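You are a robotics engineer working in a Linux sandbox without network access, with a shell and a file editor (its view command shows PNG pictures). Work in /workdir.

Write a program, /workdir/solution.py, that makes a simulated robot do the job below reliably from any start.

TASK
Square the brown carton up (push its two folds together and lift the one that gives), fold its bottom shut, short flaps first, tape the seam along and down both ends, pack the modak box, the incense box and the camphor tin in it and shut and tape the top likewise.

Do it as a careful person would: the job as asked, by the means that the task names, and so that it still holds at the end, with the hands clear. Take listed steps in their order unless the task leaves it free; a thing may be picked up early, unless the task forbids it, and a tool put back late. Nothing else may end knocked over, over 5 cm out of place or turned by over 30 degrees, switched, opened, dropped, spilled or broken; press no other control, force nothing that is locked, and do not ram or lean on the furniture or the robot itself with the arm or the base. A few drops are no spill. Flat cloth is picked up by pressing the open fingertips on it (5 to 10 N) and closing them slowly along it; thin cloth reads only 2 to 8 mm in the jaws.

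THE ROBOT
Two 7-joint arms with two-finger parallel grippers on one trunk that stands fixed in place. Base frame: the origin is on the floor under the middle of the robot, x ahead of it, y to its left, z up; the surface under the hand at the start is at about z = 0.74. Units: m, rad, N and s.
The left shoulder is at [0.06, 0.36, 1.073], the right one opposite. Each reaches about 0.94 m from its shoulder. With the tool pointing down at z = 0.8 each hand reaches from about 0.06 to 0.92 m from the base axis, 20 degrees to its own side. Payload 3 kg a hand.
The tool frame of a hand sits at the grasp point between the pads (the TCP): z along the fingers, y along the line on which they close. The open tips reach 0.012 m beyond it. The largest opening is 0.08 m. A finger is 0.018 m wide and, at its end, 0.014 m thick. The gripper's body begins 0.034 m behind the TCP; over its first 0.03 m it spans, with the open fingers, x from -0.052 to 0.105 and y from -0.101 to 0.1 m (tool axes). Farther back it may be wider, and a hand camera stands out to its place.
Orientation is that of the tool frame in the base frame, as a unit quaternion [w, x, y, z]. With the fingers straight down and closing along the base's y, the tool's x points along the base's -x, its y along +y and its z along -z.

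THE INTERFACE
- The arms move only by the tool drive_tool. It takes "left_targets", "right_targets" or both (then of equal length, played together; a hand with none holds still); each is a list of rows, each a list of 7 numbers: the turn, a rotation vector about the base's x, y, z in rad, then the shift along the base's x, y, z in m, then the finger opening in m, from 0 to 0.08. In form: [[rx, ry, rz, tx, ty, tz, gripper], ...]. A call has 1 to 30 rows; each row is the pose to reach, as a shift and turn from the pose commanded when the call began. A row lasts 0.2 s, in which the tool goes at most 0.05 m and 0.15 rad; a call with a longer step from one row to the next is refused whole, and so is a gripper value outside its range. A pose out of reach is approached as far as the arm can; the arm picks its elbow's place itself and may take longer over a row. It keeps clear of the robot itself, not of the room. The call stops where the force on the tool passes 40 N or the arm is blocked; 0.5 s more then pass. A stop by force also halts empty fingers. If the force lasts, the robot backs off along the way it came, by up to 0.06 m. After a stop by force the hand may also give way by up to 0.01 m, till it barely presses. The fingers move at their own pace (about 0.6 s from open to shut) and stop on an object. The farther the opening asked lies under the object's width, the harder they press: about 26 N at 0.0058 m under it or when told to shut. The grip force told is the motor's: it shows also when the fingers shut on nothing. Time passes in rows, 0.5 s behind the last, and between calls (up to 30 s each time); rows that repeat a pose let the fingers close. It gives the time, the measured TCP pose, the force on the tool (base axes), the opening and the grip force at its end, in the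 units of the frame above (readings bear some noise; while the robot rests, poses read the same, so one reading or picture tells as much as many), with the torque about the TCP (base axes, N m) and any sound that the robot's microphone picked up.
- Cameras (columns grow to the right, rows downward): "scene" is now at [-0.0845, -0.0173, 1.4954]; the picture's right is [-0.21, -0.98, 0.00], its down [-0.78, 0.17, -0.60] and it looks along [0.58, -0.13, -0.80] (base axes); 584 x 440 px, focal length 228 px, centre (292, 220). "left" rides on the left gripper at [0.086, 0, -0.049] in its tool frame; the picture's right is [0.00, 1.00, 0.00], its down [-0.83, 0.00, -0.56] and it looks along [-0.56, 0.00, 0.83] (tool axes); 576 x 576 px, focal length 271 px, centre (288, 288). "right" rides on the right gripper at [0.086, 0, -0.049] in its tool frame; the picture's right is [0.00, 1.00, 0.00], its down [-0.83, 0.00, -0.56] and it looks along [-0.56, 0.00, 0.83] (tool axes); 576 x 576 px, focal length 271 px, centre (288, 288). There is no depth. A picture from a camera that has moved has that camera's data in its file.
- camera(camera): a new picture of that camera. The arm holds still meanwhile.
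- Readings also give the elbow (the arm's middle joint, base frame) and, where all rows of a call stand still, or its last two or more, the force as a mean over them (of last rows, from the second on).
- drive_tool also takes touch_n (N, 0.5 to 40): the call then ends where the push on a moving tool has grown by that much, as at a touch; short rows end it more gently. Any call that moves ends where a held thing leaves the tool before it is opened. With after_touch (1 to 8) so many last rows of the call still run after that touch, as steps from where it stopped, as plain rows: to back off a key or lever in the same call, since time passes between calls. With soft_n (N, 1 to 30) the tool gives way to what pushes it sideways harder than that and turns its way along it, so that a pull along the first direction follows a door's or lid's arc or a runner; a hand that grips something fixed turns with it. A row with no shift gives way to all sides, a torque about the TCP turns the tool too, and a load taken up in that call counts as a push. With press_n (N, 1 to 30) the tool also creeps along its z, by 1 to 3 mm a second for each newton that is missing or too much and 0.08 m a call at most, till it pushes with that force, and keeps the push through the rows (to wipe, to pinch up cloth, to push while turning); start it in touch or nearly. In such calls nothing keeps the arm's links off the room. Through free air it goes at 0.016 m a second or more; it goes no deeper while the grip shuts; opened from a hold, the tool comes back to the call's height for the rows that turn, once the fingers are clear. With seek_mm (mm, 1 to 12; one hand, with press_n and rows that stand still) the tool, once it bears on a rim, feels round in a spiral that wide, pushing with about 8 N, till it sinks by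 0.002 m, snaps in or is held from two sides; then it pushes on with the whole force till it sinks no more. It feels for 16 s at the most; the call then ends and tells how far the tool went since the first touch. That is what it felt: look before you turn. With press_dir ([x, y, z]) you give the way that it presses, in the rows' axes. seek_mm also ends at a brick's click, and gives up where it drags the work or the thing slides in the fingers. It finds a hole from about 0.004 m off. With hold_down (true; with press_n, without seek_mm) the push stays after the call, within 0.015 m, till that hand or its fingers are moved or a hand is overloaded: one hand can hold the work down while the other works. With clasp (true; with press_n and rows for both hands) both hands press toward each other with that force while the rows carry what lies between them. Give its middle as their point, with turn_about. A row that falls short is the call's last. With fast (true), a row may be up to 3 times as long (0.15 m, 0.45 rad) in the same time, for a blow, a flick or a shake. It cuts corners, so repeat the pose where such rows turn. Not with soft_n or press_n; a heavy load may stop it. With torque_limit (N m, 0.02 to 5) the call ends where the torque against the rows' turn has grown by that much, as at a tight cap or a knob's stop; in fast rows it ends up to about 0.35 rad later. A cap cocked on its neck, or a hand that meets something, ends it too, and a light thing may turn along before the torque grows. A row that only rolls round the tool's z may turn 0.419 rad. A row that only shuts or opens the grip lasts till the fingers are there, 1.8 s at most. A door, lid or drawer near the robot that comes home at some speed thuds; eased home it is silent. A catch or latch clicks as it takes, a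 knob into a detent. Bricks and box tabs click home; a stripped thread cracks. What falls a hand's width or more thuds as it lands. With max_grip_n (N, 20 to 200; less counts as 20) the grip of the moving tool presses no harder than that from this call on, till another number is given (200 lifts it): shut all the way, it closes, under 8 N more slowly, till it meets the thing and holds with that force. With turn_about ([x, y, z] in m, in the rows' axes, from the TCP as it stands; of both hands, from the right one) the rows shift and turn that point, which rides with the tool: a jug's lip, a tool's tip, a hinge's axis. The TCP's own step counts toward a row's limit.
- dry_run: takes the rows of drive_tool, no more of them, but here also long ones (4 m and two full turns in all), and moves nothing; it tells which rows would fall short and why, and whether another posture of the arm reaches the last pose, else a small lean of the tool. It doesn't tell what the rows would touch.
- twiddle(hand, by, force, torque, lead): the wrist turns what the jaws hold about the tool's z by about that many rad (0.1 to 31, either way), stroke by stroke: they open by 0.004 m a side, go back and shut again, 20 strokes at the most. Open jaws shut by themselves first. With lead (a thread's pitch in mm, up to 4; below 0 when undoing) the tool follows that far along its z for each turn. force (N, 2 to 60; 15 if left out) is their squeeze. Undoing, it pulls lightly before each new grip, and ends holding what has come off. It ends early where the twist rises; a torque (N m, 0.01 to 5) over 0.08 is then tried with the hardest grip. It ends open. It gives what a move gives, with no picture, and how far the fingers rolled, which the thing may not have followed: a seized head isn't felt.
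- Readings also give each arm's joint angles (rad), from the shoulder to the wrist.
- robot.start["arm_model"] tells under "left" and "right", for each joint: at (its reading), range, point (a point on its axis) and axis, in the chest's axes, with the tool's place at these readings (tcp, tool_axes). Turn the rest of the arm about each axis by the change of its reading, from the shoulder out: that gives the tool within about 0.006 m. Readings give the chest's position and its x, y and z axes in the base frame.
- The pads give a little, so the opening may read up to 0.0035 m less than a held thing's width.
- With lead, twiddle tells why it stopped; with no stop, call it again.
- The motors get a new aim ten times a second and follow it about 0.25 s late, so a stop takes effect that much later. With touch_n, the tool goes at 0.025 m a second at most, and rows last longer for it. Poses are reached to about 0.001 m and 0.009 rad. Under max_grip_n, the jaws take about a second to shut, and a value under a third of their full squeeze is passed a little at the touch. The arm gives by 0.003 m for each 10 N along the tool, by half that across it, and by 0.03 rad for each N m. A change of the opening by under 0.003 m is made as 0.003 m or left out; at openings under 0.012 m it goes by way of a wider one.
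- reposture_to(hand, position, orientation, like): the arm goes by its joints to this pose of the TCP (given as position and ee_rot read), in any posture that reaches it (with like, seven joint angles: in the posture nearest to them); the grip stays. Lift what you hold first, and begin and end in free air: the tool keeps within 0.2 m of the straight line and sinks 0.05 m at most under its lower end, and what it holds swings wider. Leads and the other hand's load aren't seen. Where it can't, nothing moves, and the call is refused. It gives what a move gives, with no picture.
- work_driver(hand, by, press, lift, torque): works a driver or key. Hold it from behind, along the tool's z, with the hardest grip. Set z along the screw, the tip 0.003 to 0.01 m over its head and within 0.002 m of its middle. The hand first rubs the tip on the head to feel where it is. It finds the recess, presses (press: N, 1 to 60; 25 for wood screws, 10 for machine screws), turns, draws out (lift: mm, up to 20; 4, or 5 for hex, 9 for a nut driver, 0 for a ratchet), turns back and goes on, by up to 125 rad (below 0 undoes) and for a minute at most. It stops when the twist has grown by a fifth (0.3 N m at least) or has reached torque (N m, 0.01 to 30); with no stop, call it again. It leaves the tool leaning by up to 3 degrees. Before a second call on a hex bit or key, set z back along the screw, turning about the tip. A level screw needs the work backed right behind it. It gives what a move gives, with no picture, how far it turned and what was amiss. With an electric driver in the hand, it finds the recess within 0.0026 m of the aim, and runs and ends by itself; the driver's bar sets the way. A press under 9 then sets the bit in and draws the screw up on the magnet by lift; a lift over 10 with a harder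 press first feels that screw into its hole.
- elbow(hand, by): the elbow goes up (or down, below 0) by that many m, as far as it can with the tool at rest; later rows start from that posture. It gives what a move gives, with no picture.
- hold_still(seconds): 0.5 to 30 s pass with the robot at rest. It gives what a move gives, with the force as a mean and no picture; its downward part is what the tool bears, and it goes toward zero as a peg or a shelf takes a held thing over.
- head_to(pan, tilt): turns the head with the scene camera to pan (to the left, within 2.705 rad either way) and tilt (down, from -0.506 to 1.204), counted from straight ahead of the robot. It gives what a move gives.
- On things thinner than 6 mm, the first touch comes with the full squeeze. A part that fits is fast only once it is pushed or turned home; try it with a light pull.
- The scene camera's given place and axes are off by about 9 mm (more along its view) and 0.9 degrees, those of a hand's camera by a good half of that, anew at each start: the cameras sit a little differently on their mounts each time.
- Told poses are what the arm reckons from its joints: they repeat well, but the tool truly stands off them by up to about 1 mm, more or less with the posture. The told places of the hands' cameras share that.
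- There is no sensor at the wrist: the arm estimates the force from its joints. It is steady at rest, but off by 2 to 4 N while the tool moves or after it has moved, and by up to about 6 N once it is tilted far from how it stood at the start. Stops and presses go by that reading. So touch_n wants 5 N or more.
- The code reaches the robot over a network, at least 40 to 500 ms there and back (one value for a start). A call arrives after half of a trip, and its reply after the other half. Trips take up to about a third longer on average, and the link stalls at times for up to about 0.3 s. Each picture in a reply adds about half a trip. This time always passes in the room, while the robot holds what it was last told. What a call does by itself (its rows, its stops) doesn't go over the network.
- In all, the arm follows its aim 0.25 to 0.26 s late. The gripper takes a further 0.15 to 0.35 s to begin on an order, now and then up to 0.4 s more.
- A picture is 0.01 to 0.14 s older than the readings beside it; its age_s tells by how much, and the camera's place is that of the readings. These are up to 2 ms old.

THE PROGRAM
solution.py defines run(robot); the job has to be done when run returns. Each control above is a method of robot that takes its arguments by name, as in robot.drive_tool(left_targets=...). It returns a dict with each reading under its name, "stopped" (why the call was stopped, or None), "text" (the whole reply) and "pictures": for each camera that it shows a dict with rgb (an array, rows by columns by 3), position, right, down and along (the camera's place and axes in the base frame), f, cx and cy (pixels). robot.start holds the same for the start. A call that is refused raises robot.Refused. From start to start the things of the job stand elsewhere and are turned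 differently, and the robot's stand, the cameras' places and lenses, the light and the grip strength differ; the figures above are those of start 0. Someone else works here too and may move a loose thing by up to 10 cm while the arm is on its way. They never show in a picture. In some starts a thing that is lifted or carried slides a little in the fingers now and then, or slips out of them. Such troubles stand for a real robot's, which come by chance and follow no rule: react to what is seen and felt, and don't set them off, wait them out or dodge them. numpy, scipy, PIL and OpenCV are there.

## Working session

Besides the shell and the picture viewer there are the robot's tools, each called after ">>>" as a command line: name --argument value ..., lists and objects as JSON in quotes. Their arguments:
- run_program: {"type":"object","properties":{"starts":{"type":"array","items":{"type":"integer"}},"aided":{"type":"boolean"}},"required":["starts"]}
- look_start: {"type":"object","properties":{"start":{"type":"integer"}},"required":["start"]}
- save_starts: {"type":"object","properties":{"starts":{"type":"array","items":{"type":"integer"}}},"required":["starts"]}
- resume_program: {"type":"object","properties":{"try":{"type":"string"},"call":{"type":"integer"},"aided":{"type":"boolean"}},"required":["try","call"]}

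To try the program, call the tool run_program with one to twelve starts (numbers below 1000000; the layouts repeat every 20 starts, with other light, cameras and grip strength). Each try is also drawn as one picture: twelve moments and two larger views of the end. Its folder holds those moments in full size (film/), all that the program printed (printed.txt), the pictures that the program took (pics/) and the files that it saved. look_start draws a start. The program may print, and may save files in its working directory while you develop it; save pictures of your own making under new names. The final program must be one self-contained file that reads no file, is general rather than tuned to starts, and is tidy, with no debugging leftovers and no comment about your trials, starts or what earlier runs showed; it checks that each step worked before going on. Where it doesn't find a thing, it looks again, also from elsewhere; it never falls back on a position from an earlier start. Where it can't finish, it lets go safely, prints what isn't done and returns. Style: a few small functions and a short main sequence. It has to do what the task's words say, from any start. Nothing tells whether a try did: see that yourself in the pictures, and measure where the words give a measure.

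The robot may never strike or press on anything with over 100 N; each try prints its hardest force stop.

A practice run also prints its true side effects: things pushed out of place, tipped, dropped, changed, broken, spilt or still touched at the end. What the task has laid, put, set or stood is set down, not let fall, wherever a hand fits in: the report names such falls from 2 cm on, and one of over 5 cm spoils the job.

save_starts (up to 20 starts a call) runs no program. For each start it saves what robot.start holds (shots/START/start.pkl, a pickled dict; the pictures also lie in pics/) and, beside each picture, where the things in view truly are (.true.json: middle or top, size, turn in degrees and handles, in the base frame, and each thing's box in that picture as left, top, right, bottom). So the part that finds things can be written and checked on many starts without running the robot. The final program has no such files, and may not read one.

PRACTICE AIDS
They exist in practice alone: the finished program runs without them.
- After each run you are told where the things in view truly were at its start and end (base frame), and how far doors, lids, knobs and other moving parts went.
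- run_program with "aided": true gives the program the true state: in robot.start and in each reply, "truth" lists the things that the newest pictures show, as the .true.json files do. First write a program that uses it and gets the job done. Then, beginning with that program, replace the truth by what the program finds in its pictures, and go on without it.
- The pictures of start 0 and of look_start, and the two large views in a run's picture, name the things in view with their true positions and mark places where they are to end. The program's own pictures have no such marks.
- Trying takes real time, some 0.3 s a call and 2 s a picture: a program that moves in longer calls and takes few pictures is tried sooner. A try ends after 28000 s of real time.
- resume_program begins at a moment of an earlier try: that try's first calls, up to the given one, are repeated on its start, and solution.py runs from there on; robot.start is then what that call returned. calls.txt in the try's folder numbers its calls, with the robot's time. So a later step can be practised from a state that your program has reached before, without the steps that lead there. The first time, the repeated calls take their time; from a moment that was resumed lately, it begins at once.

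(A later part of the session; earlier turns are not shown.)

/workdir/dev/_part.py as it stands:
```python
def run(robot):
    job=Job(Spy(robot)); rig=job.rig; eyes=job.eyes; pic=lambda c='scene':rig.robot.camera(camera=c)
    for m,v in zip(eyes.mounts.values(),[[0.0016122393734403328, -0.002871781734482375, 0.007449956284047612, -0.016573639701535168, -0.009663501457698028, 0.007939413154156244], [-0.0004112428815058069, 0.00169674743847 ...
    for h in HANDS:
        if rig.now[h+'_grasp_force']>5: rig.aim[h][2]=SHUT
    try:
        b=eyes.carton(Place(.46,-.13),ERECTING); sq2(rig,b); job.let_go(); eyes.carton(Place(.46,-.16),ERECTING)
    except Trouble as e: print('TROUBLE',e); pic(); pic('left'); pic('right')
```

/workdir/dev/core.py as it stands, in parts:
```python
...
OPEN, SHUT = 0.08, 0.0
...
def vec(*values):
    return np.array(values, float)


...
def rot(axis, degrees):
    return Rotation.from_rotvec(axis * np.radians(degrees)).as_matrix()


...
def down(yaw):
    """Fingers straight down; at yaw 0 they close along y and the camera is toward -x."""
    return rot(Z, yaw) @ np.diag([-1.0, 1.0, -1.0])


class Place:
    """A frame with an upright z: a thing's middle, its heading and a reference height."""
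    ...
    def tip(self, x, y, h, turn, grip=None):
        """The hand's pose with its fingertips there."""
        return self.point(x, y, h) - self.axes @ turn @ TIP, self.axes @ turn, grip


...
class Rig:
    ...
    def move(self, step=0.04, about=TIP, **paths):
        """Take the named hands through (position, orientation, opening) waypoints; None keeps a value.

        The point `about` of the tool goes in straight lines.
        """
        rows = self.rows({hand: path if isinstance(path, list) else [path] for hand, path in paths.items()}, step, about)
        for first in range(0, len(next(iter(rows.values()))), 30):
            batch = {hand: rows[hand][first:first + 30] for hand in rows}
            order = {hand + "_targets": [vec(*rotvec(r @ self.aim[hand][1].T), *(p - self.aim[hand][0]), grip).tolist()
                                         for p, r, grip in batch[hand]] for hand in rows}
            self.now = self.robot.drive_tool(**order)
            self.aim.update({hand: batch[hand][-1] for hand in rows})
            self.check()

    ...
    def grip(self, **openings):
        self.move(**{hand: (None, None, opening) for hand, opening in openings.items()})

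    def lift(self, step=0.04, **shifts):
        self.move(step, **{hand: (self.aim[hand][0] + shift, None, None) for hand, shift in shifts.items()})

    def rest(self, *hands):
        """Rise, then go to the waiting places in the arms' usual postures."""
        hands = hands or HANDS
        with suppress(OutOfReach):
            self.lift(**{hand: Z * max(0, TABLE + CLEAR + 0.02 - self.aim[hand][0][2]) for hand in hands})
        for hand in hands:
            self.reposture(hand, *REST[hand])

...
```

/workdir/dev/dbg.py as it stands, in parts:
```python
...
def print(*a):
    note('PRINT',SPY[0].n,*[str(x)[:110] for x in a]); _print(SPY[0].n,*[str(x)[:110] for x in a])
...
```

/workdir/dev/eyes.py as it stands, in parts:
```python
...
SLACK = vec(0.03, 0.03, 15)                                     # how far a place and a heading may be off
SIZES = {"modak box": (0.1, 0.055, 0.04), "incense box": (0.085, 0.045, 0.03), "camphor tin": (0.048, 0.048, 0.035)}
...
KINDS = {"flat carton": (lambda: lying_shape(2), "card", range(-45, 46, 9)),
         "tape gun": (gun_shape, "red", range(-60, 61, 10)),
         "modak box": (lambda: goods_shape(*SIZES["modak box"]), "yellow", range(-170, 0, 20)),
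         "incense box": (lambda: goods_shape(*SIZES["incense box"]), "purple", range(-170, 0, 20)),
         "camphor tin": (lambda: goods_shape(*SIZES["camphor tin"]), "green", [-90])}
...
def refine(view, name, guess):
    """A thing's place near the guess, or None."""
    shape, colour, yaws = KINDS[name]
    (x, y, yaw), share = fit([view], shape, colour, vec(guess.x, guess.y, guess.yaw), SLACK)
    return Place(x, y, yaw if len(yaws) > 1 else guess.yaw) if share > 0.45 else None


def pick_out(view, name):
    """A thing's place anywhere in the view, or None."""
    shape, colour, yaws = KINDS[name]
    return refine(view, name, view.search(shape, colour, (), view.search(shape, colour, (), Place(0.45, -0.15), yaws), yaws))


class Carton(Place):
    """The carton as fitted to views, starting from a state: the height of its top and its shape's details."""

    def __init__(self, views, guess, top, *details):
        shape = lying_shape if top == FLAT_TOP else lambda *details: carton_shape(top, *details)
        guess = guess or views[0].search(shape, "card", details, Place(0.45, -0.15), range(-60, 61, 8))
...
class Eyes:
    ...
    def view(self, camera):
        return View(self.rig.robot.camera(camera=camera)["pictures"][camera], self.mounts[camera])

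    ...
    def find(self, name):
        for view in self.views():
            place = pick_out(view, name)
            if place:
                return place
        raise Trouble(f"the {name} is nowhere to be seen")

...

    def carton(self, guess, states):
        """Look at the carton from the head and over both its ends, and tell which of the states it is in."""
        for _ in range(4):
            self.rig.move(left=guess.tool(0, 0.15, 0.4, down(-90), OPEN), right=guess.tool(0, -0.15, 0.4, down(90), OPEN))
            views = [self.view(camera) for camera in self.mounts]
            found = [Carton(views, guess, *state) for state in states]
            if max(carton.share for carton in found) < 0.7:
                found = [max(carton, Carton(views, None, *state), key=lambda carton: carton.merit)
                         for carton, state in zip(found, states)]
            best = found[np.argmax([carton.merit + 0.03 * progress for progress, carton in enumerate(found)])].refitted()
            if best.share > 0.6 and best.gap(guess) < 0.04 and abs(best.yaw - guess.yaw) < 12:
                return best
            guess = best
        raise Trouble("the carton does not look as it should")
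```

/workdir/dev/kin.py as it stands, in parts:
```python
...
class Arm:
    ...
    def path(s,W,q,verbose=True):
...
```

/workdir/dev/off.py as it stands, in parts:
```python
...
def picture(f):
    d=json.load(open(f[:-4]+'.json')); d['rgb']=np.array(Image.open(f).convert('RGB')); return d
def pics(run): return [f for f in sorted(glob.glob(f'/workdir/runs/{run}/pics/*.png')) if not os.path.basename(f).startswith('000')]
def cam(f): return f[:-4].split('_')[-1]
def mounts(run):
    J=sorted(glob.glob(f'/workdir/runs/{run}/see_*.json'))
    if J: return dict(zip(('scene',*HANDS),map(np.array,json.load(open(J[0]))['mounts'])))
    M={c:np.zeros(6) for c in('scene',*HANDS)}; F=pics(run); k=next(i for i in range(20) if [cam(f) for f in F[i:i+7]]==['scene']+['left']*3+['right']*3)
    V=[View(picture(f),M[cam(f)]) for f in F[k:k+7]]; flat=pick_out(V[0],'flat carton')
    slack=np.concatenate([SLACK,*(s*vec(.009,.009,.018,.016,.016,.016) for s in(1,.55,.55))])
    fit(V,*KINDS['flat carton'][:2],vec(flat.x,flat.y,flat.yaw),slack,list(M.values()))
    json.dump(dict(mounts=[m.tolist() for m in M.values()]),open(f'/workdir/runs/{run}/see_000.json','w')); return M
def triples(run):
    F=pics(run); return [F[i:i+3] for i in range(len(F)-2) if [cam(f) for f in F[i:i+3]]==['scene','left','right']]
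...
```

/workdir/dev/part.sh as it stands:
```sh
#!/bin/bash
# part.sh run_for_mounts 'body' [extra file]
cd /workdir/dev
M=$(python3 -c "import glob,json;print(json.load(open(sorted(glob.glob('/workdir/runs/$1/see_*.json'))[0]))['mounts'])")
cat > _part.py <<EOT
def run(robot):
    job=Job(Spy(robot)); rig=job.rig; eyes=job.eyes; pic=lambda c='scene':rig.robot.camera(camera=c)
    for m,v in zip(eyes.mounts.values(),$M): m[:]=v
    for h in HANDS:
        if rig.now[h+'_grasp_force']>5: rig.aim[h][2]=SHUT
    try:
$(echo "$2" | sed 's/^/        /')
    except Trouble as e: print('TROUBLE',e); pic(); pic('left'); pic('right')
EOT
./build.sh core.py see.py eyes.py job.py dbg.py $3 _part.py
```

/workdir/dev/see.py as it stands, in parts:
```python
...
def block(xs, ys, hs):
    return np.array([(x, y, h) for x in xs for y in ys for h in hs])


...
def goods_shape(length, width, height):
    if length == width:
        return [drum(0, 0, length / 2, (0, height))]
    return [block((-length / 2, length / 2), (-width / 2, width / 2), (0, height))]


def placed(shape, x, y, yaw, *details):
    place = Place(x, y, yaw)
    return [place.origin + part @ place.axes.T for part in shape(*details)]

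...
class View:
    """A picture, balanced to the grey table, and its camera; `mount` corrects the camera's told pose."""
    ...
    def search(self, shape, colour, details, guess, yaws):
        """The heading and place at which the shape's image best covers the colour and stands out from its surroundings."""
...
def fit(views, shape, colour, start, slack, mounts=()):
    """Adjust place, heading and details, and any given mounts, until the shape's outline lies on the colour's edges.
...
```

View /workdir/pics/a.png

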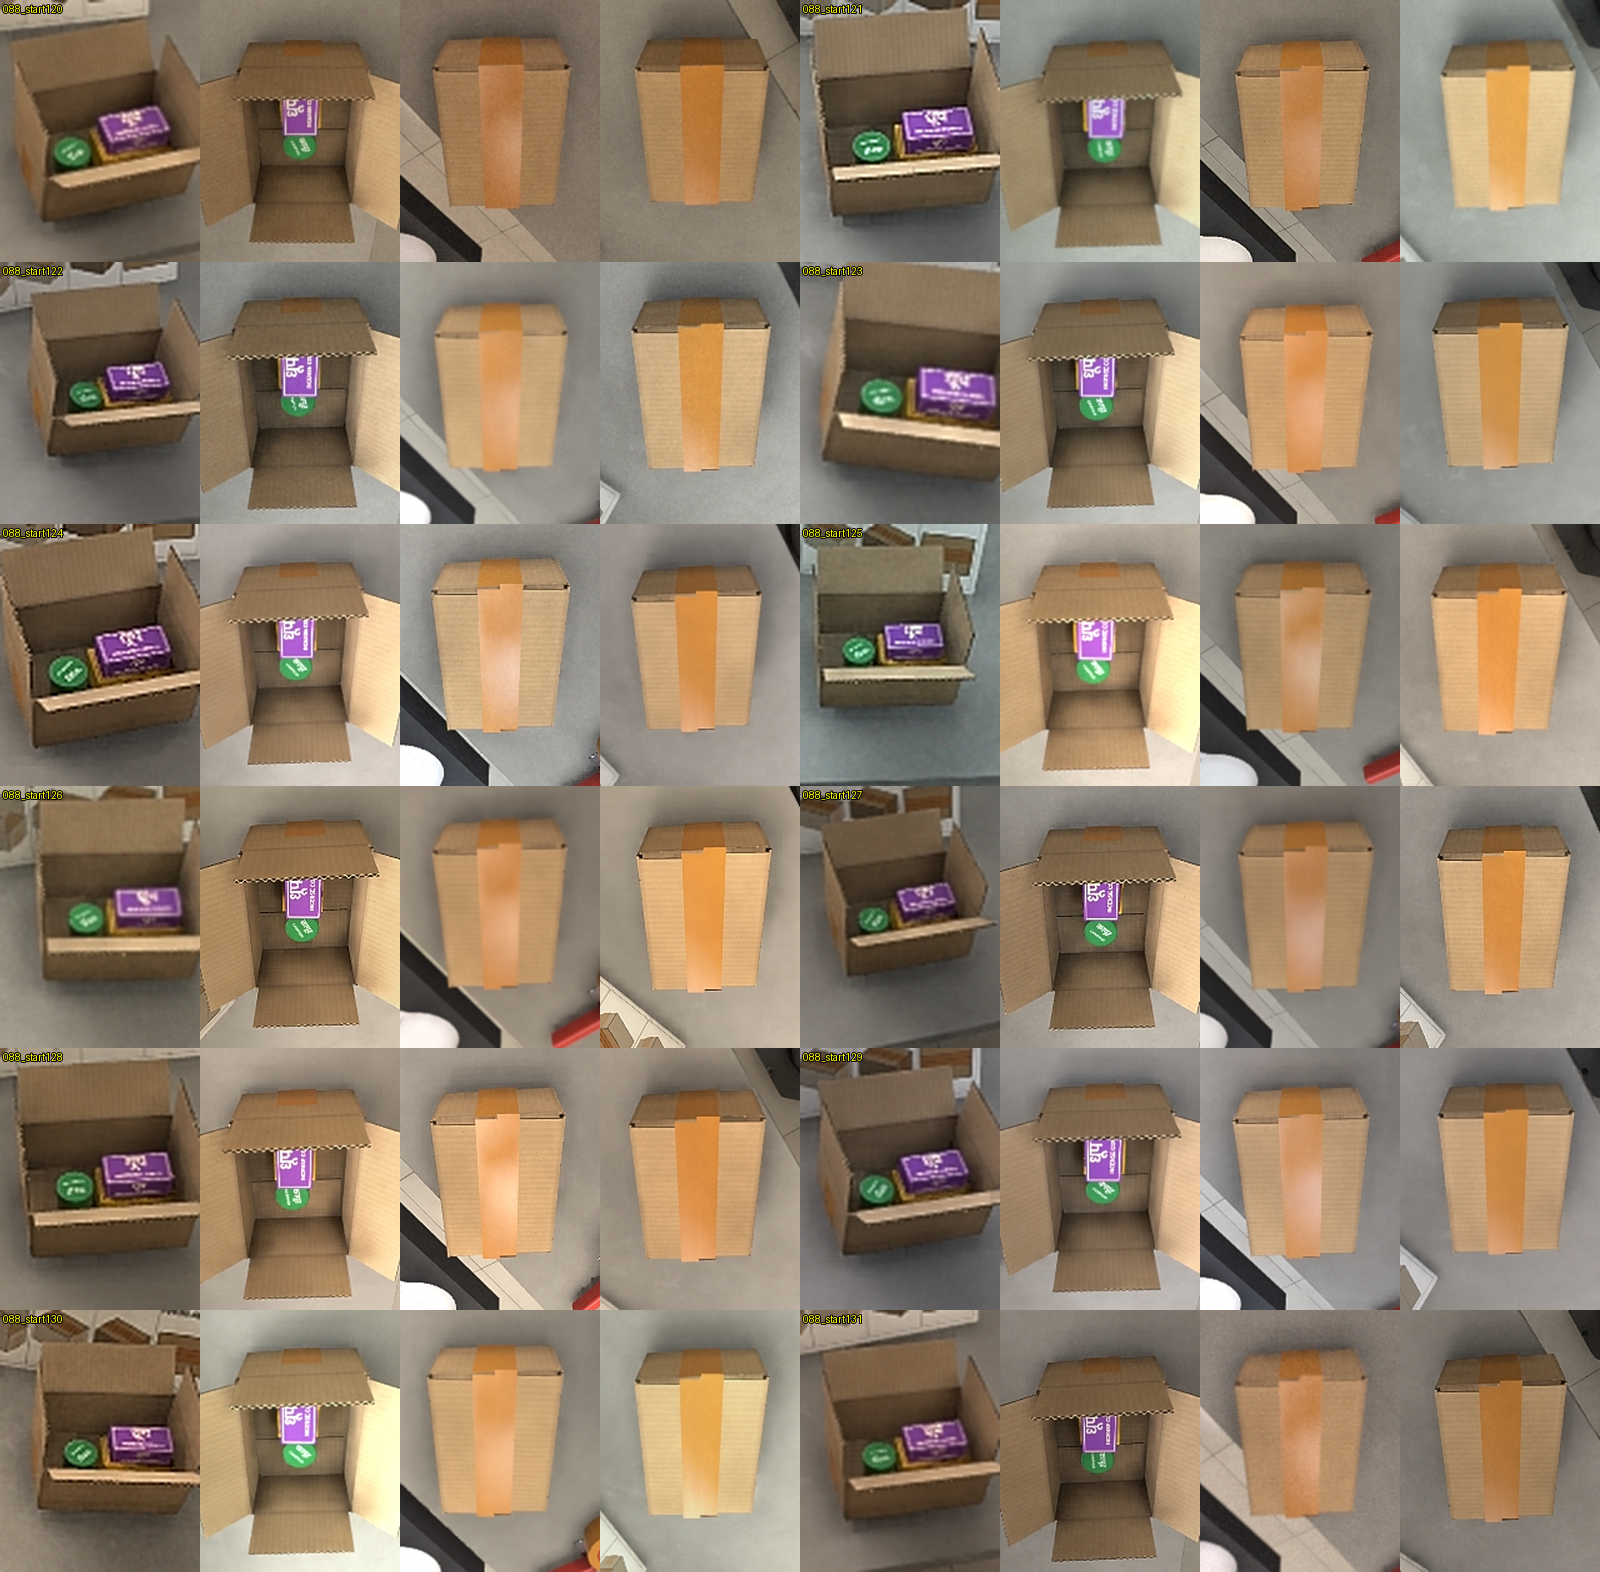

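```bash
cd /workdir/dev; cat > tm.py <<'E'
"""timeline montage of a run's carton looks (left + right camera)"""
from off import *
from PIL import ImageDraw
run=sys.argv[1]; first=int(sys.argv[2]) if len(sys.argv)>2 else 0; ims=[]
for t in triples(run):
    n=int(os.path.basename(t[0])[:3])
    if n<first: continue
    im=Image.fromarray(np.hstack([Image.open(f).convert('RGB').crop((208,170,368,380)).resize((130,170),Image.LANCZOS) for f in t[1:]]))
    ImageDraw.Draw(im).text((3,3),str(n),fill=(255,255,0),stroke_width=1,stroke_fill=(0,0,0)); ims.append(np.array(im))
while len(ims)%6: ims.append(ims[0]*0)
Image.fromarray(np.vstack([np.hstack(ims[i:i+6]) for i in range(0,len(ims),6)])).save('/workdir/pics/'+(sys.argv[3] if len(sys.argv)>3 else 'a')+'.png')
E
python3 tm.py 088_start127 100 a; python3 tm.py 088_start120 100 b
```

```text
(no output)
```

View /workdir/pics/a.png

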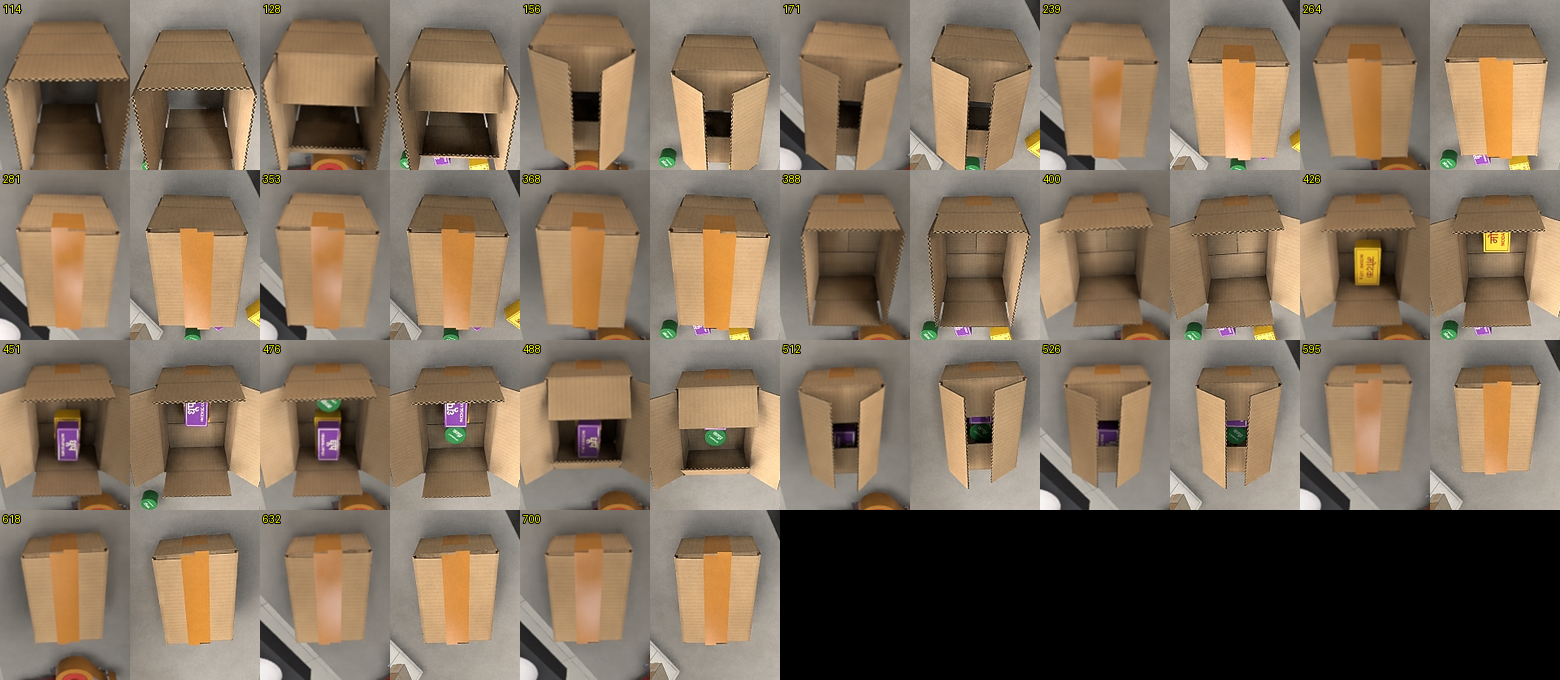

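View /workdir/pics/b.png

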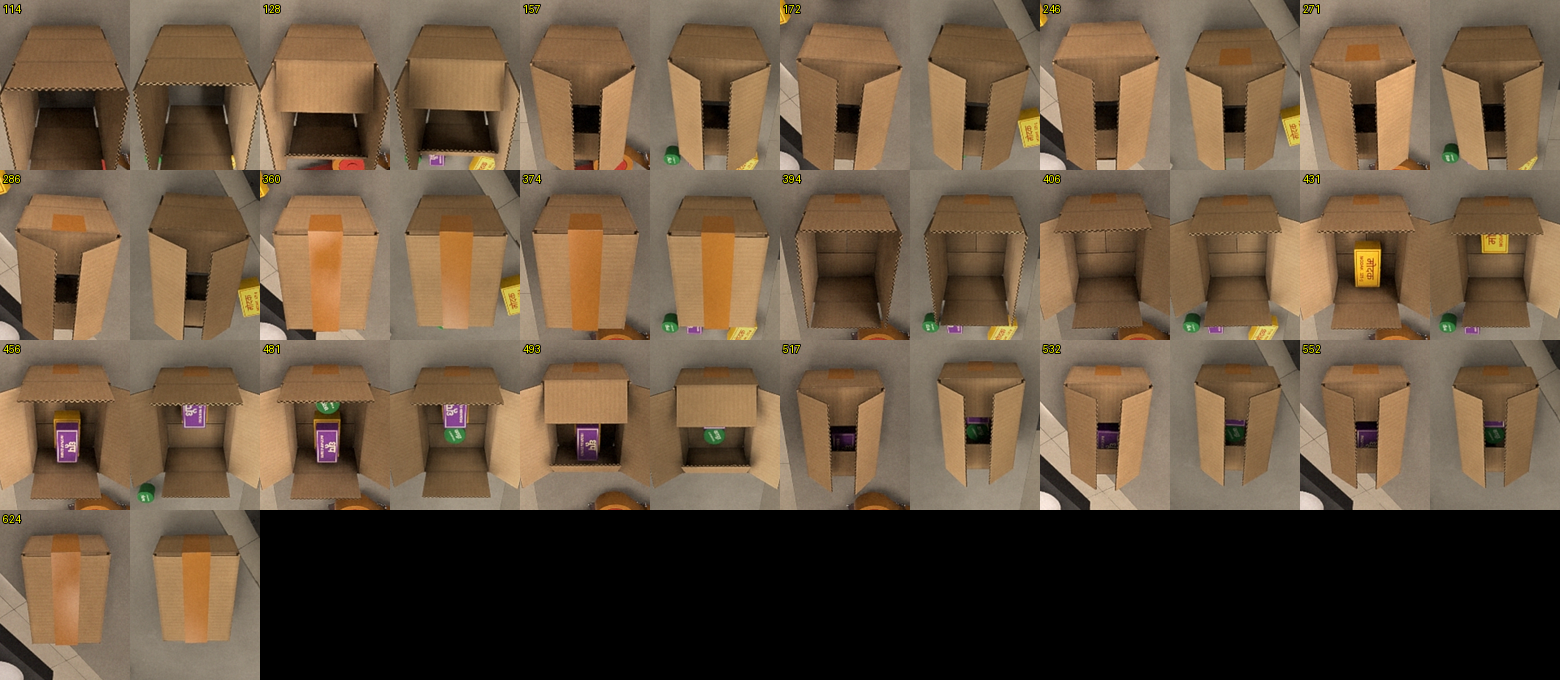

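```bash
cd /workdir/dev; cat > jb.py <<'E'
"""montage for judging the bottom tape: the last look before the carton is turned over"""
from off import *
from PIL import ImageDraw
ims=[]
for run in sys.argv[1:]:
    T=triples(run); F=pics(run); idx={f:i for i,f in enumerate(F)}
    k=next(i for i,t in enumerate(T) if i>3 and cam(F[idx[t[0]]-1])=='left' and cam(F[idx[t[0]]-2])=='left')
    im=Image.fromarray(np.hstack([Image.open(f).convert('RGB').crop((208,170,368,400)).resize((130,187),Image.LANCZOS) for f in T[k-3][1:]]))
    ImageDraw.Draw(im).text((3,3),run,fill=(255,255,0),stroke_width=1,stroke_fill=(0,0,0)); ims.append(np.array(im))
while len(ims)%6: ims.append(ims[0]*0)
Image.fromarray(np.vstack([np.hstack(ims[i:i+6]) for i in range(0,len(ims),6)])).save('/workdir/pics/b.png')
E
python3 jb.py $(cd ../runs; ls -d 087_* 088_*)
```

```text
(no output)
```

View /workdir/pics/b.png

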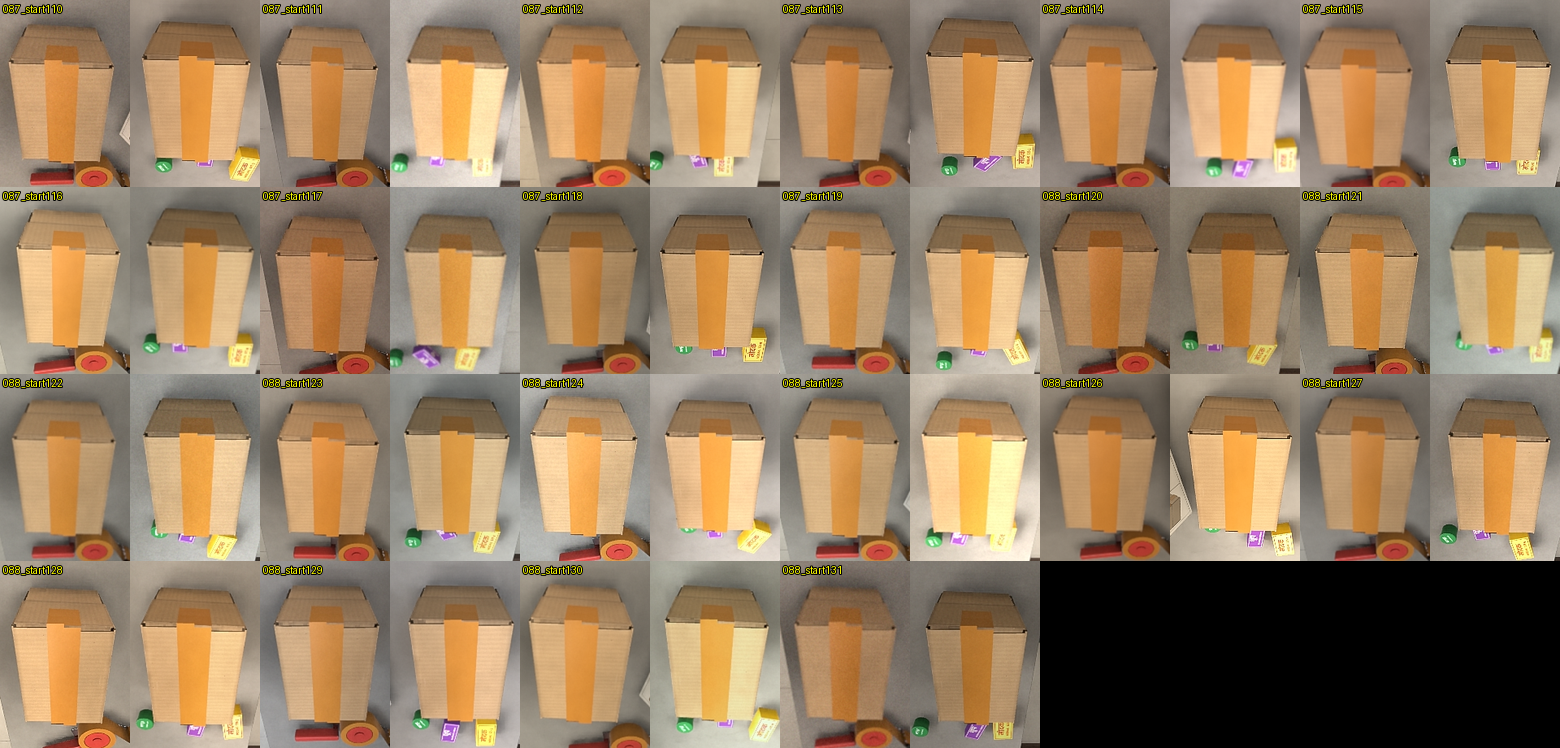

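```bash
cd /workdir/runs; grep -l "left the tool" */printed.txt | while read f; do echo "$f: $(grep 'left the tool' $f | sed 's/stopped in //; s/: the held.*//; s/Mishap: //' | tr '\n' ';')"; done; ls | wc -l; cat /workdir/dev/sl.py
```

```text
063_start35/printed.txt:   [149] l [0.42 0.2  1.08] F[ 2. -0. -1.] T-0.19 w0.0797 r [ 0.49  -0.515  0.987] F[-2.  1. -1.] T0.00 w0.0000 (0.379,-0.169,0.859,-35) bbf=50 fbf=52 row 14 (right hand);TROUBLE row 14 (right hand);
064_start35/printed.txt: 151 MISHAP row 6 (right hand);
068_start45/printed.txt: 156 row 9 (right hand);
068_start49/printed.txt: 158 row 8 (right hand);
070_start54/printed.txt: 266 row 13 (left hand);
077_start60/printed.txt: 159 stopped (right hand);
077_start64/printed.txt: 160 row 7 (right hand);
081_start101/printed.txt: row 6 (left hand);
081_start104/printed.txt: row 9 (right hand);row 6 (right hand);
081_start105/printed.txt: row 3 (left hand);
081_start107/printed.txt: row 5 (left hand);row 4 (left hand);
081_start109/printed.txt: row 6 (left hand);
087_start110/printed.txt: row 9 (right hand);
088_start120/printed.txt: row 7 (right hand);
088_start130/printed.txt: row 20 (right hand);row 3 (left hand);
149
from off import *
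# single hand pictures (close_in) of a run
for run in sys.argv[1:]:
    F=pics(run); T={f for t in triples(run) for f in t}
    print(run,[os.path.basename(f)[:-4] for f in F[10:] if f not in T and cam(f)!='scene'])
```

```bash
cd /workdir/dev; python3 sl.py 081_start101 081_start105 081_start107 081_start109 088_start130 070_start54 087_start110 088_start120; cat mont.py
```

```text
081_start101 ['179_right', '181_right', '303_left', '305_left', '324_left', '326_left', '350_left', '352_left', '376_left', '378_left', '454_right', '456_right']
081_start105 ['178_right', '180_right', '303_left', '305_left', '307_left', '309_left', '333_left', '335_left', '359_left', '361_left', '381_left', '383_left', '458_right', '460_right']
081_start107 ['178_right', '180_right', '293_left', '295_left', '314_left', '316_left', '340_left', '342_left', '361_left', '363_left', '387_left', '389_left', '464_right', '466_right']
081_start109 ['180_right', '182_right', '296_left', '298_left', '322_left', '324_left', '344_left', '346_left', '370_left', '372_left']
088_start130 ['180_right', '182_right', '289_left', '291_left', '315_left', '317_left', '341_left', '343_left', '362_left', '364_left', '438_right', '440_right']
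070_start54 ['177_right', '179_right', '294_left', '296_left', '316_left', '318_left', '342_left', '344_left', '419_right', '421_right']
087_start110 ['180_right', '182_right', '300_left', '302_left', '326_left', '328_left', '352_left', '354_left', '356_left', '358_left', '433_right', '435_right', '453_right', '455_right']
088_start120 ['180_right', '182_right', '294_right', '296_right', '414_left', '416_left', '439_left', '441_left', '464_left', '466_left', '540_right', '542_right', '560_right', '562_right']
import sys,glob
from PIL import Image, ImageDraw
out=sys.argv[1]; cols=int(sys.argv[2]); sc=float(sys.argv[3]); fs=sys.argv[4:]
ims=[Image.open(f).convert('RGB') for f in fs]
ims=[im.resize((int(im.width*sc),int(im.height*sc)),Image.LANCZOS) for im in ims]
w=max(i.width for i in ims);h=max(i.height for i in ims)
M=Image.new('RGB',(w*cols,h*((len(ims)+cols-1)//cols)))
for i,im in enumerate(ims):
    ImageDraw.Draw(im).text((3,3),fs[i].split('/')[-1],fill=(255,255,0),stroke_width=1,stroke_fill=(0,0,0)); M.paste(im,((i%cols)*w,(i//cols)*h))
M.save('/workdir/pics/'+out+'.png')
```

```bash
cd /workdir/dev; R=../runs; python3 mont.py a 6 0.45 $R/081_start101/pics/{303,324}_left.png $R/081_start105/pics/{359,381}_left.png $R/081_start107/pics/{293,314,340,361}_left.png $R/081_start109/pics/{322,344}_left.png $R/088_start130/pics/{341,362}_left.png $R/070_start54/pics/{294,316}_left.png $R/087_start110/pics/{433,453}_right.png $R/088_start120/pics/{540,560}_right.png; sed -n '380,420p' $R/088_start130/calls.txt | tr '\n' ';' | sed 's/drive_tool/d/g'
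```

```text
380 642.3 s camera;381 644.8 s d;382 646.0 s d;383 647.7 s d;384 648.9 s d;385 651.9 s d;386 653.3 s d;387 654.4 s d;388 655.8 s d;389 657.5 s reposture_to;390 659.7 s reposture_to;391 662.4 s d;392 662.5 s camera;393 662.6 s camera;394 662.7 s camera;395 664.5 s d;396 666.7 s reposture_to;397 668.3 s reposture_to;398 668.4 s camera;399 670.7 s d;400 670.8 s camera;401 672.4 s d;402 672.5 s camera;403 673.6 s d;404 674.9 s d;405 676.4 s d;406 680.3 s d;407 681.8 s reposture_to;408 685.8 s d;409 686.6 s reposture_to;410 688.7 s d;411 691.2 s d;412 693.4 s d;413 695.1 s d;414 695.9 s d;415 696.7 s d;416 700.9 s d;417 702.6 s d;418 703.4 s d;419 706.0 s d;420 712.0 s d;
```

View /workdir/pics/a.png

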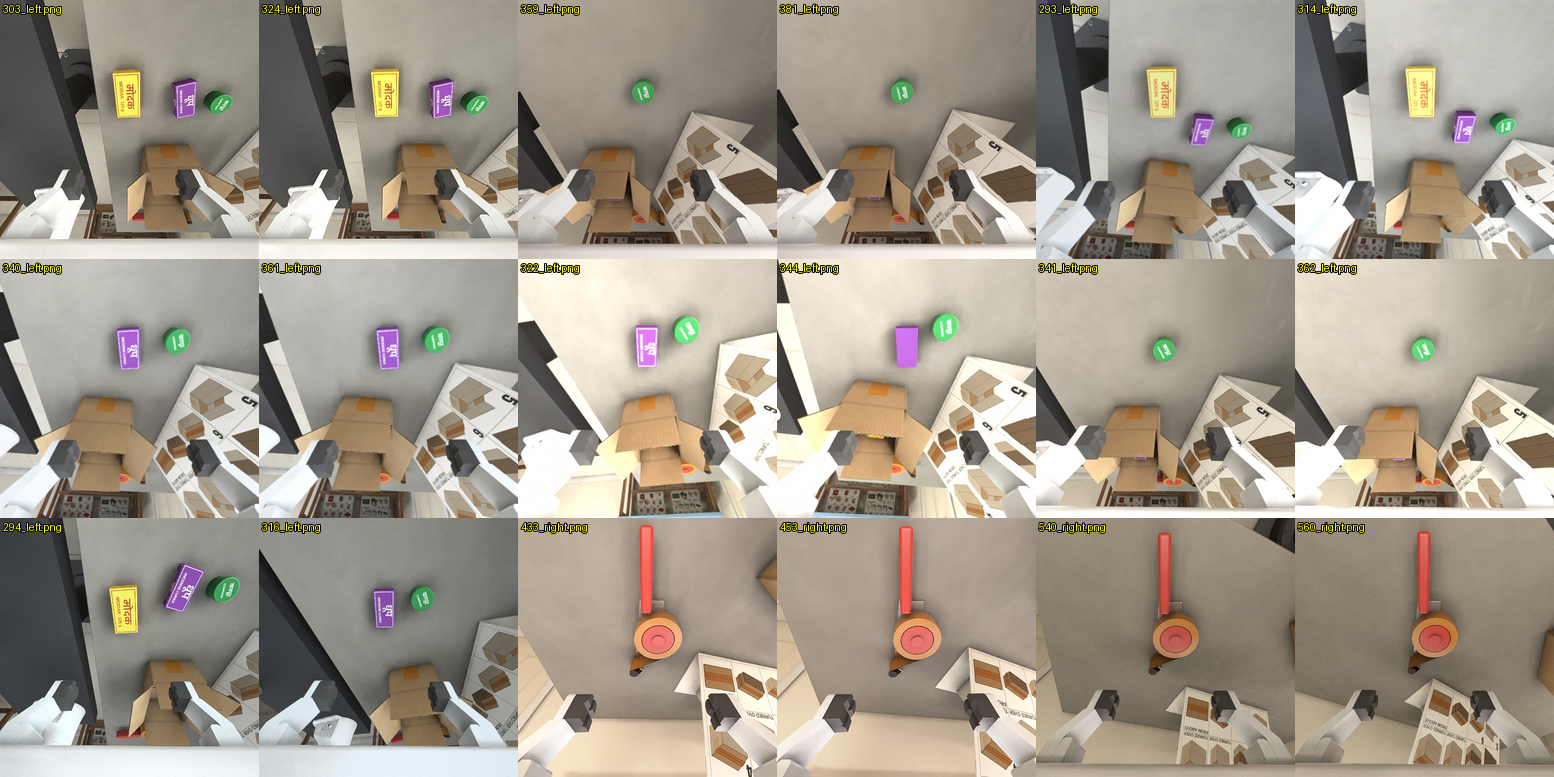

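```bash
cd /workdir/runs; for r in 087_start110 088_start130; do echo $r; awk 'NR>20 && NR<290{printf "%s", ($4=="drive_tool"?"d":$4=="camera"?"c":"R"); if($4=="camera"&&p!="camera")printf "(%d)",$1; p=$4}END{print ""}' $r/calls.txt; done; cd ../dev;  python3 tm.py 088_start130 0 b
```

```text
087_start110
Rc(22)ccccdc(28)ccdddddddddddRRdc(45)ccdddddddddddRRdc(62)ccdRddddddddddRRdc(80)ccdddddddddRRdc(95)ccddddddRRdc(107)ccddddddddddddddddddRRdc(131)ccdddddddddRRdc(146)ccdRRc(152)dc(154)dc(156)ddddRdRddddddddddddddddddddddddddddddddddddddRddddddRRdc(212)ccdddddddddRRdc(227)ccdddddddddddddRRdc(246)ccddddddRRdc(258)ccdRRc(264)dc(266)dc(268)dddddddddddRRdc(283)ccdRRc(289)
088_start130
Rc(22)ccccdc(28)ccdddddddddddRRdc(45)ccdddddddddddRRdc(62)ccdRddddddddddRRdc(80)ccdddddddddRRdc(95)ccddddddRRdc(107)ccdddddddddddddddddddRRdc(132)ccddddddddRRdc(146)ccdRRc(152)dc(154)dc(156)ddddRdRdddddddddddddddddddddddddddddddRdddRRdc(202)ccddddddddRRdc(216)ccdddddddddddddRRdc(235)ccddddddRRdc(247)ccdRRc(253)dc(255)dc(257)dddddddddddRRdc(272)ccdRRc(278)dc(280)dc(282)ddddddd
```

```bash
cd /workdir/dev; cat > sd.py <<'E'
from off import *
for run,name,a,b in (('081_start101','modak box',305,326),('081_start105','camphor tin',361,383),('081_start107','modak box',295,316),('081_start107','incense box',342,363),('081_start109','incense box',324,346),('088_start130','camphor tin',343,364),('081_start105','modak box',303,309),('087_start110','camphor tin',352,358)):
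    M=mounts(run); P=[pick_out(View(picture(f'/workdir/runs/{run}/pics/{n}_left.png'),M['left']),name) for n in (a-2 if a not in(303,352) else a,b-2)]
    print(run,name,*['(%.3f %.3f %.0f)'%(p.x,p.y,p.yaw) for p in P],'shift %.0f %.0f'%((P[1].x-P[0].x)*1e3,(P[1].y-P[0].y)*1e3))
E
python3 sd.py
```

```text
081_start101 modak box (0.342 0.148 -87) (0.342 0.146 -87) shift -0 -1
081_start105 camphor tin (0.566 0.171 -90) (0.562 0.163 -90) shift -4 -8
081_start107 modak box (0.386 0.099 -75) (0.384 0.099 -79) shift -2 -1
081_start107 incense box (0.510 0.025 -80) (0.510 0.024 -80) shift -0 -1
081_start109 incense box (0.485 -0.030 -101) (0.504 -0.066 -77) shift 19 -37
088_start130 camphor tin (0.550 0.122 -90) (0.553 0.127 -90) shift 3 4
081_start105 modak box (0.368 0.156 -97) (0.384 0.212 -96) shift 16 56
087_start110 camphor tin (0.551 0.122 -90) (0.496 0.110 -90) shift -55 -12
```

```bash
cd /workdir/dev; cp see.py see_087.bak; cp eyes.py eyes_087.bak; cp job.py job_087.bak
python3 - <<'E'
import re
def sub(f,a,b):
    s=open(f).read(); assert s.count(a)==1,(f,a,s.count(a)); open(f,'w').write(s.replace(a,b))
sub('see.py','''    return [block((-length / 2, length / 2), (-width / 2, width / 2), (0, height))]
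''','''    return [block((-length / 2, length / 2), (-width / 2, width / 2), (0, height))]


def toppled_shape(length, width, height):
    return [part @ rot(X, 90) + vec(0, -height / 2, width / 2) for part in goods_shape(length, width, height)]
''')
sub('eyes.py','''    def carton(self, guess, states):''','''    def toppled(self, name):
        """Where a thing lies on its side, or None if it fits its picture as well the right way up."""
        self.rig.move(left=self.find(name).tip(0, 0, 0.2, down(0), OPEN))
        view, (shape, colour, yaws) = self.view("left"), KINDS[name]
        _, upright = seek(view, shape, colour, yaws)
        place, share = seek(view, lambda: toppled_shape(*SIZES[name]), colour, range(-175, 0, 15))
        return place if share > max(0.6, upright + 0.1) else None

    def carton(self, guess, states):''')
sub('eyes.py','''def pick_out(view, name):
    """A thing's place anywhere in the view, or None."""
    shape, colour, yaws = KINDS[name]
    return refine(view, name, view.search(shape, colour, (), view.search(shape, colour, (), Place(0.45, -0.15), yaws), yaws))
''','''def pick_out(view, name):
    """A thing's place anywhere in the view, or None."""
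    shape, colour, yaws = KINDS[name]
    return refine(view, name, view.search(shape, colour, (), view.search(shape, colour, (), Place(0.45, -0.15), yaws), yaws))


def seek(view, shape, colour, yaws):
    guess = view.search(shape, colour, (), view.search(shape, colour, (), Place(0.45, -0.15), yaws), yaws)
    values, share = fit([view], shape, colour, vec(guess.x, guess.y, guess.yaw), SLACK)
    return Place(*values), share
''')
E
python3 off.py 088_start121 >/dev/null; awk 'NR>225 && NR<345{printf "%s", ($4=="drive_tool"?"d":$4=="camera"?"c":"R"); if($4=="camera"&&p!="camera")printf "(%d)",$1; p=$4}END{print ""}' ../runs/088_start121/calls.txt
cat > x3.py <<'E'
def topple(rig, name, t, roll, h=0.115, y=0):
    (_, width, height) = SIZES[name]
    rig.move(left=t.tip(0, 0, 0.06, down(0), width + 0.014)); rig.grip(left=width + 0.014)
    rig.move(0.012, left=t.tip(0, 0, height - .006, down(0))); rig.grip(left=SHUT)
    rig.move(left=t.tip(0, 0, .12, down(0)))
    if name=='camphor tin':
        rig.move(left=t.tip(0,y,.06,rot(Y,roll)@down(0))); rig.move(.01,left=t.tip(0,y,.036,rot(Y,roll)@down(0)))
    else: rig.move(left=t.tip(0,y,h,rot(X,roll)@down(0)))
    rig.grip(left=OPEN); rig.lift(left=.12*Z); rig.rest('left')
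E
./part.sh 088_start121 'for name,roll in (("modak box",60),("incense box",60),("camphor tin",-55)):
    t=eyes.close_in("left",name,0,.08); topple(rig,name,t,roll,h=.095); pic()
for name in GOODS:
    p=eyes.toppled(name); print(name,p and (p.x,p.y,p.yaw)); rig.rest("left")' x3.py
```

```text
dddddddddddRRdc(240)ccddddddRRdc(252)ccdRRc(258)dc(260)dc(262)dddddddddddRRdc(277)ccdRRc(283)dc(285)dc(287)dddddddddddRRdc(302)ccdRRc(308)dc(310)dc(312)dddddddddddRRdc(327)ccddddddRRdc(339)ccddd
```

>>> resume_program --try "088_start121" --call 254

```text
start 121: the program ran to its end; ended at 513 s after 19 calls; force stops 0; side effects: none; picture: runs/089_start121/film.png
truly, at the start (base frame, m): brown carton middle [0.468, -0.13, 0.742], turned -93.0 degrees; modak box middle [0.341, 0.147, 0.76], turned -87.0 degrees; brown carton inside top [0.426, -0.128, 0.813], turned -93.0 degrees; incense box middle [0.477, 0.134, 0.755], turned -76.0 degrees; camphor tin middle [0.56, 0.129, 0.757], turned -102.0 degrees; brown carton back top flap middle [0.545, -0.273, 0.751], turned to 0.0 degrees (shut 90.0, open 0.0); brown carton back wall middle [0.461, -0.269, 0.751], turned to 178.0 degrees (shut 90.0, open 0.0); red tape gun middle [0.462, -0.479, 0.769], turned 7.0 degrees; brown carton back bottom flap middle [0.378, -0.266, 0.751], turned to 0.0 degrees (shut 90.0, open 0.0); brown carton front top flap middle [0.551, -0.133, 0.742], turned to 0.0 degrees (shut 90.0, open 0.0); carton leaflet middle [0.788, -0.173, 0.873], turned -100.0 degrees; brown carton left top flap middle [0.549, -0.103, 0.748], turned to 0.0 degrees (shut 90.0, open 0.0); brown carton left wall middle [0.469, -0.1, 0.748], turned to 2.0 degrees (shut 90.0, open 0.0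); brown carton front bottom flap middle [0.384, -0.126, 0.742], turned to 0.0 degrees (shut 90.0, open 0.0); brown carton left bottom flap middle [0.389, -0.096, 0.748], turned to 0.0 degrees (shut 90.0, open 0.0)
truly, at the end (base frame, m): brown carton middle [0.534, -0.121, 0.79], turned -90.0 degrees; modak box middle [0.359, 0.148, 0.76], turned -87.0 degrees; brown carton inside top [0.462, -0.12, 0.748], turned -90.0 degrees; incense box middle [0.477, 0.134, 0.755], turned -76.0 degrees; camphor tin middle [0.56, 0.129, 0.757], turned -102.0 degrees; brown carton left top flap middle [0.463, -0.021, 0.87], turned to -1.1 degrees (shut 90.0, open 0.0); brown carton left wall middle [0.463, -0.022, 0.79], turned to 87.5 degrees (shut 90.0, open 0.0); brown carton back top flap middle [0.364, -0.126, 0.862], turned to -47.7 degrees (shut 90.0, open 0.0); brown carton left bottom flap middle [0.464, -0.057, 0.746], turned to 89.8 degrees (shut 90.0, open 0.0); brown carton back wall middle [0.39, -0.126, 0.79], turned to 92.5 degrees (shut 90.0, open 0.0); red tape gun middle [0.511, -0.476, 0.769], turned 7.0 degrees; brown carton back bottom flap middle [0.426, -0.126, 0.742], turned to 90.0 degrees (shut 90.0, open 0.0); brown carton front top flap middle [0.561, -0.121, 0.861], turned to -49.4 degrees (shut 90.0, open 0.0); brown carton right top flap middle [0.462, -0.224, 0.87], turned to 1.4 degrees (shut 90.0, open 0.0); brown carton front bottom flap middle [0.498, -0.121, 0.742], turned to 90.1 degrees (shut 90.0, open 0.0); brown carton right bottom flap middle [0.46, -0.19, 0.746], turned to 89.8 degrees (shut 90.0, open 0.0)
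truly, parts that move: brown carton back top flap turns from 90 (shut) to 0 (open) degrees: 0 at the start, -95.6 to 3.2 on the way, -47.7 at the end; brown carton back wall turns from 90 (shut) to 0 (open) degrees: 178 at the start, 45 to 178 on the way, 92.5 at the end; brown carton back bottom flap turns from 90 (shut) to 0 (open) degrees: 0 at the start, -9.3 to 90.3 on the way, 90 at the end; brown carton front top flap turns from 90 (shut) to 0 (open) degrees: 0 at the start, -99 to 10.1 on the way, -49.4 at the end; brown carton left top flap turns from 90 (shut) to 0 (open) degrees: 0 at the start, -1.4 to 0 on the way, -1.1 at the end; brown carton left wall turns from 90 (shut) to 0 (open) degrees: 2 at the start, 2 to 135 on the way, 87.5 at the end; brown carton front bottom flap turns from 90 (shut) to 0 (open) degrees: 0 at the start, -1.2 to 90.3 on the way, 90.1 at the end; brown carton left bottom flap turns from 90 (shut) to 0 (open) degrees: 0 at the start, -8.4 to 108.1 on the way, 89.8 at the end
16 TROUBLE a pose is out of reach
```

```bash
cd /workdir/dev; ./part.sh 088_start121 'for name,roll in (("camphor tin",-55),("incense box",-62),("modak box",-62)):
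    t=eyes.close_in("left",name,0,.08)
    try: topple(rig,name,t,roll,h=.095,y=(0.0 if "tin" not in name else .04))
    except Trouble as e: print(e); rig.grip(left=OPEN); rig.rest("left")
    pic()
for name in GOODS:
    p=eyes.toppled(name); print(name,p and "%.3f %.3f %.0f"%(p.x,p.y,p.yaw)); rig.rest("left")' x3.py
```

```text
(no output)
```

>>> resume_program --try "088_start121" --call 254

```text
start 121: the program ran to its end; ended at 582 s after 72 calls; force stops 1, the hardest at 40 N; side effects: none; picture: runs/090_start121/film.png
truly, at the start (base frame, m): brown carton middle [0.468, -0.13, 0.742], turned -93.0 degrees; modak box middle [0.341, 0.147, 0.76], turned -87.0 degrees; brown carton inside top [0.426, -0.128, 0.813], turned -93.0 degrees; incense box middle [0.477, 0.134, 0.755], turned -76.0 degrees; camphor tin middle [0.56, 0.129, 0.757], turned -102.0 degrees; brown carton back top flap middle [0.545, -0.273, 0.751], turned to 0.0 degrees (shut 90.0, open 0.0); brown carton back wall middle [0.461, -0.269, 0.751], turned to 178.0 degrees (shut 90.0, open 0.0); red tape gun middle [0.462, -0.479, 0.769], turned 7.0 degrees; brown carton back bottom flap middle [0.378, -0.266, 0.751], turned to 0.0 degrees (shut 90.0, open 0.0); brown carton front top flap middle [0.551, -0.133, 0.742], turned to 0.0 degrees (shut 90.0, open 0.0); carton leaflet middle [0.788, -0.173, 0.873], turned -100.0 degrees; brown carton left top flap middle [0.549, -0.103, 0.748], turned to 0.0 degrees (shut 90.0, open 0.0); brown carton left wall middle [0.469, -0.1, 0.748], turned to 2.0 degrees (shut 90.0, open 0.0); brown carton front bottom flap middle [0.384, -0.126, 0.742], turned to 0.0 degrees (shut 90.0, open 0.0); brown carton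 left bottom flap middle [0.389, -0.096, 0.748], turned to 0.0 degrees (shut 90.0, open 0.0)
truly, at the end (base frame, m): brown carton middle [0.534, -0.121, 0.79], turned -90.0 degrees; modak box middle [0.32, 0.146, 0.76], turned -89.0 degrees; brown carton inside top [0.462, -0.12, 0.748], turned -90.0 degrees; incense box middle [0.471, 0.134, 0.755], turned -84.0 degrees; camphor tin middle [0.606, 0.135, 0.764], turned -170.0 degrees; brown carton left top flap middle [0.463, -0.021, 0.87], turned to -1.1 degrees (shut 90.0, open 0.0); red tape gun middle [0.511, -0.476, 0.769], turned 7.0 degrees; brown carton right top flap middle [0.462, -0.224, 0.87], turned to 1.4 degrees (shut 90.0, open 0.0); brown carton left wall middle [0.463, -0.022, 0.79], turned to 87.5 degrees (shut 90.0, open 0.0); brown carton back top flap middle [0.364, -0.126, 0.862], turned to -47.7 degrees (shut 90.0, open 0.0); brown carton front top flap middle [0.561, -0.121, 0.861], turned to -49.4 degrees (shut 90.0, open 0.0); brown carton right wall middle [0.462, -0.225, 0.79], turned to 87.5 degrees (shut 90.0, open 0.0); brown carton left bottom flap middle [0.464, -0.057, 0.746], turned to 89.8 degrees (shut 90.0, open 0.0); brown carton back wall middle [0.39, -0.126, 0.79], turned to 92.5 degrees (shut 90.0, open 0.0)
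truly, parts that move: brown carton back top flap turns from 90 (shut) to 0 (open) degrees: 0 at the start, -47.7 to 0 on the way, -47.7 at the end; brown carton back wall turns from 90 (shut) to 0 (open) degrees: 178 at the start, 92.5 to 178 on the way, 92.5 at the end; brown carton back bottom flap turns from 90 (shut) to 0 (open) degrees: 0 at the start, 0 to 90 on the way, 90 at the end; brown carton front top flap turns from 90 (shut) to 0 (open) degrees: 0 at the start, -49.4 to 0 on the way, -49.4 at the end; brown carton left top flap turns from 90 (shut) to 0 (open) degrees: 0 at the start, -1.1 to 0 on the way, -1.1 at the end; brown carton left wall turns from 90 (shut) to 0 (open) degrees: 2 at the start, 2 to 87.5 on the way, 87.5 at the end; brown carton front bottom flap turns from 90 (shut) to 0 (open) degrees: 0 at the start, 0 to 90.1 on the way, 90.1 at the end; brown carton left bottom flap turns from 90 (shut) to 0 (open) degrees: 0 at the start, 0 to 89.8 on the way, 89.8 at the end
15 stopped in row 3 (left hand): the force on the tool passed its limit at 40 N (the readings are from after the 
60 modak box None
65 incense box None
70 camphor tin None
```

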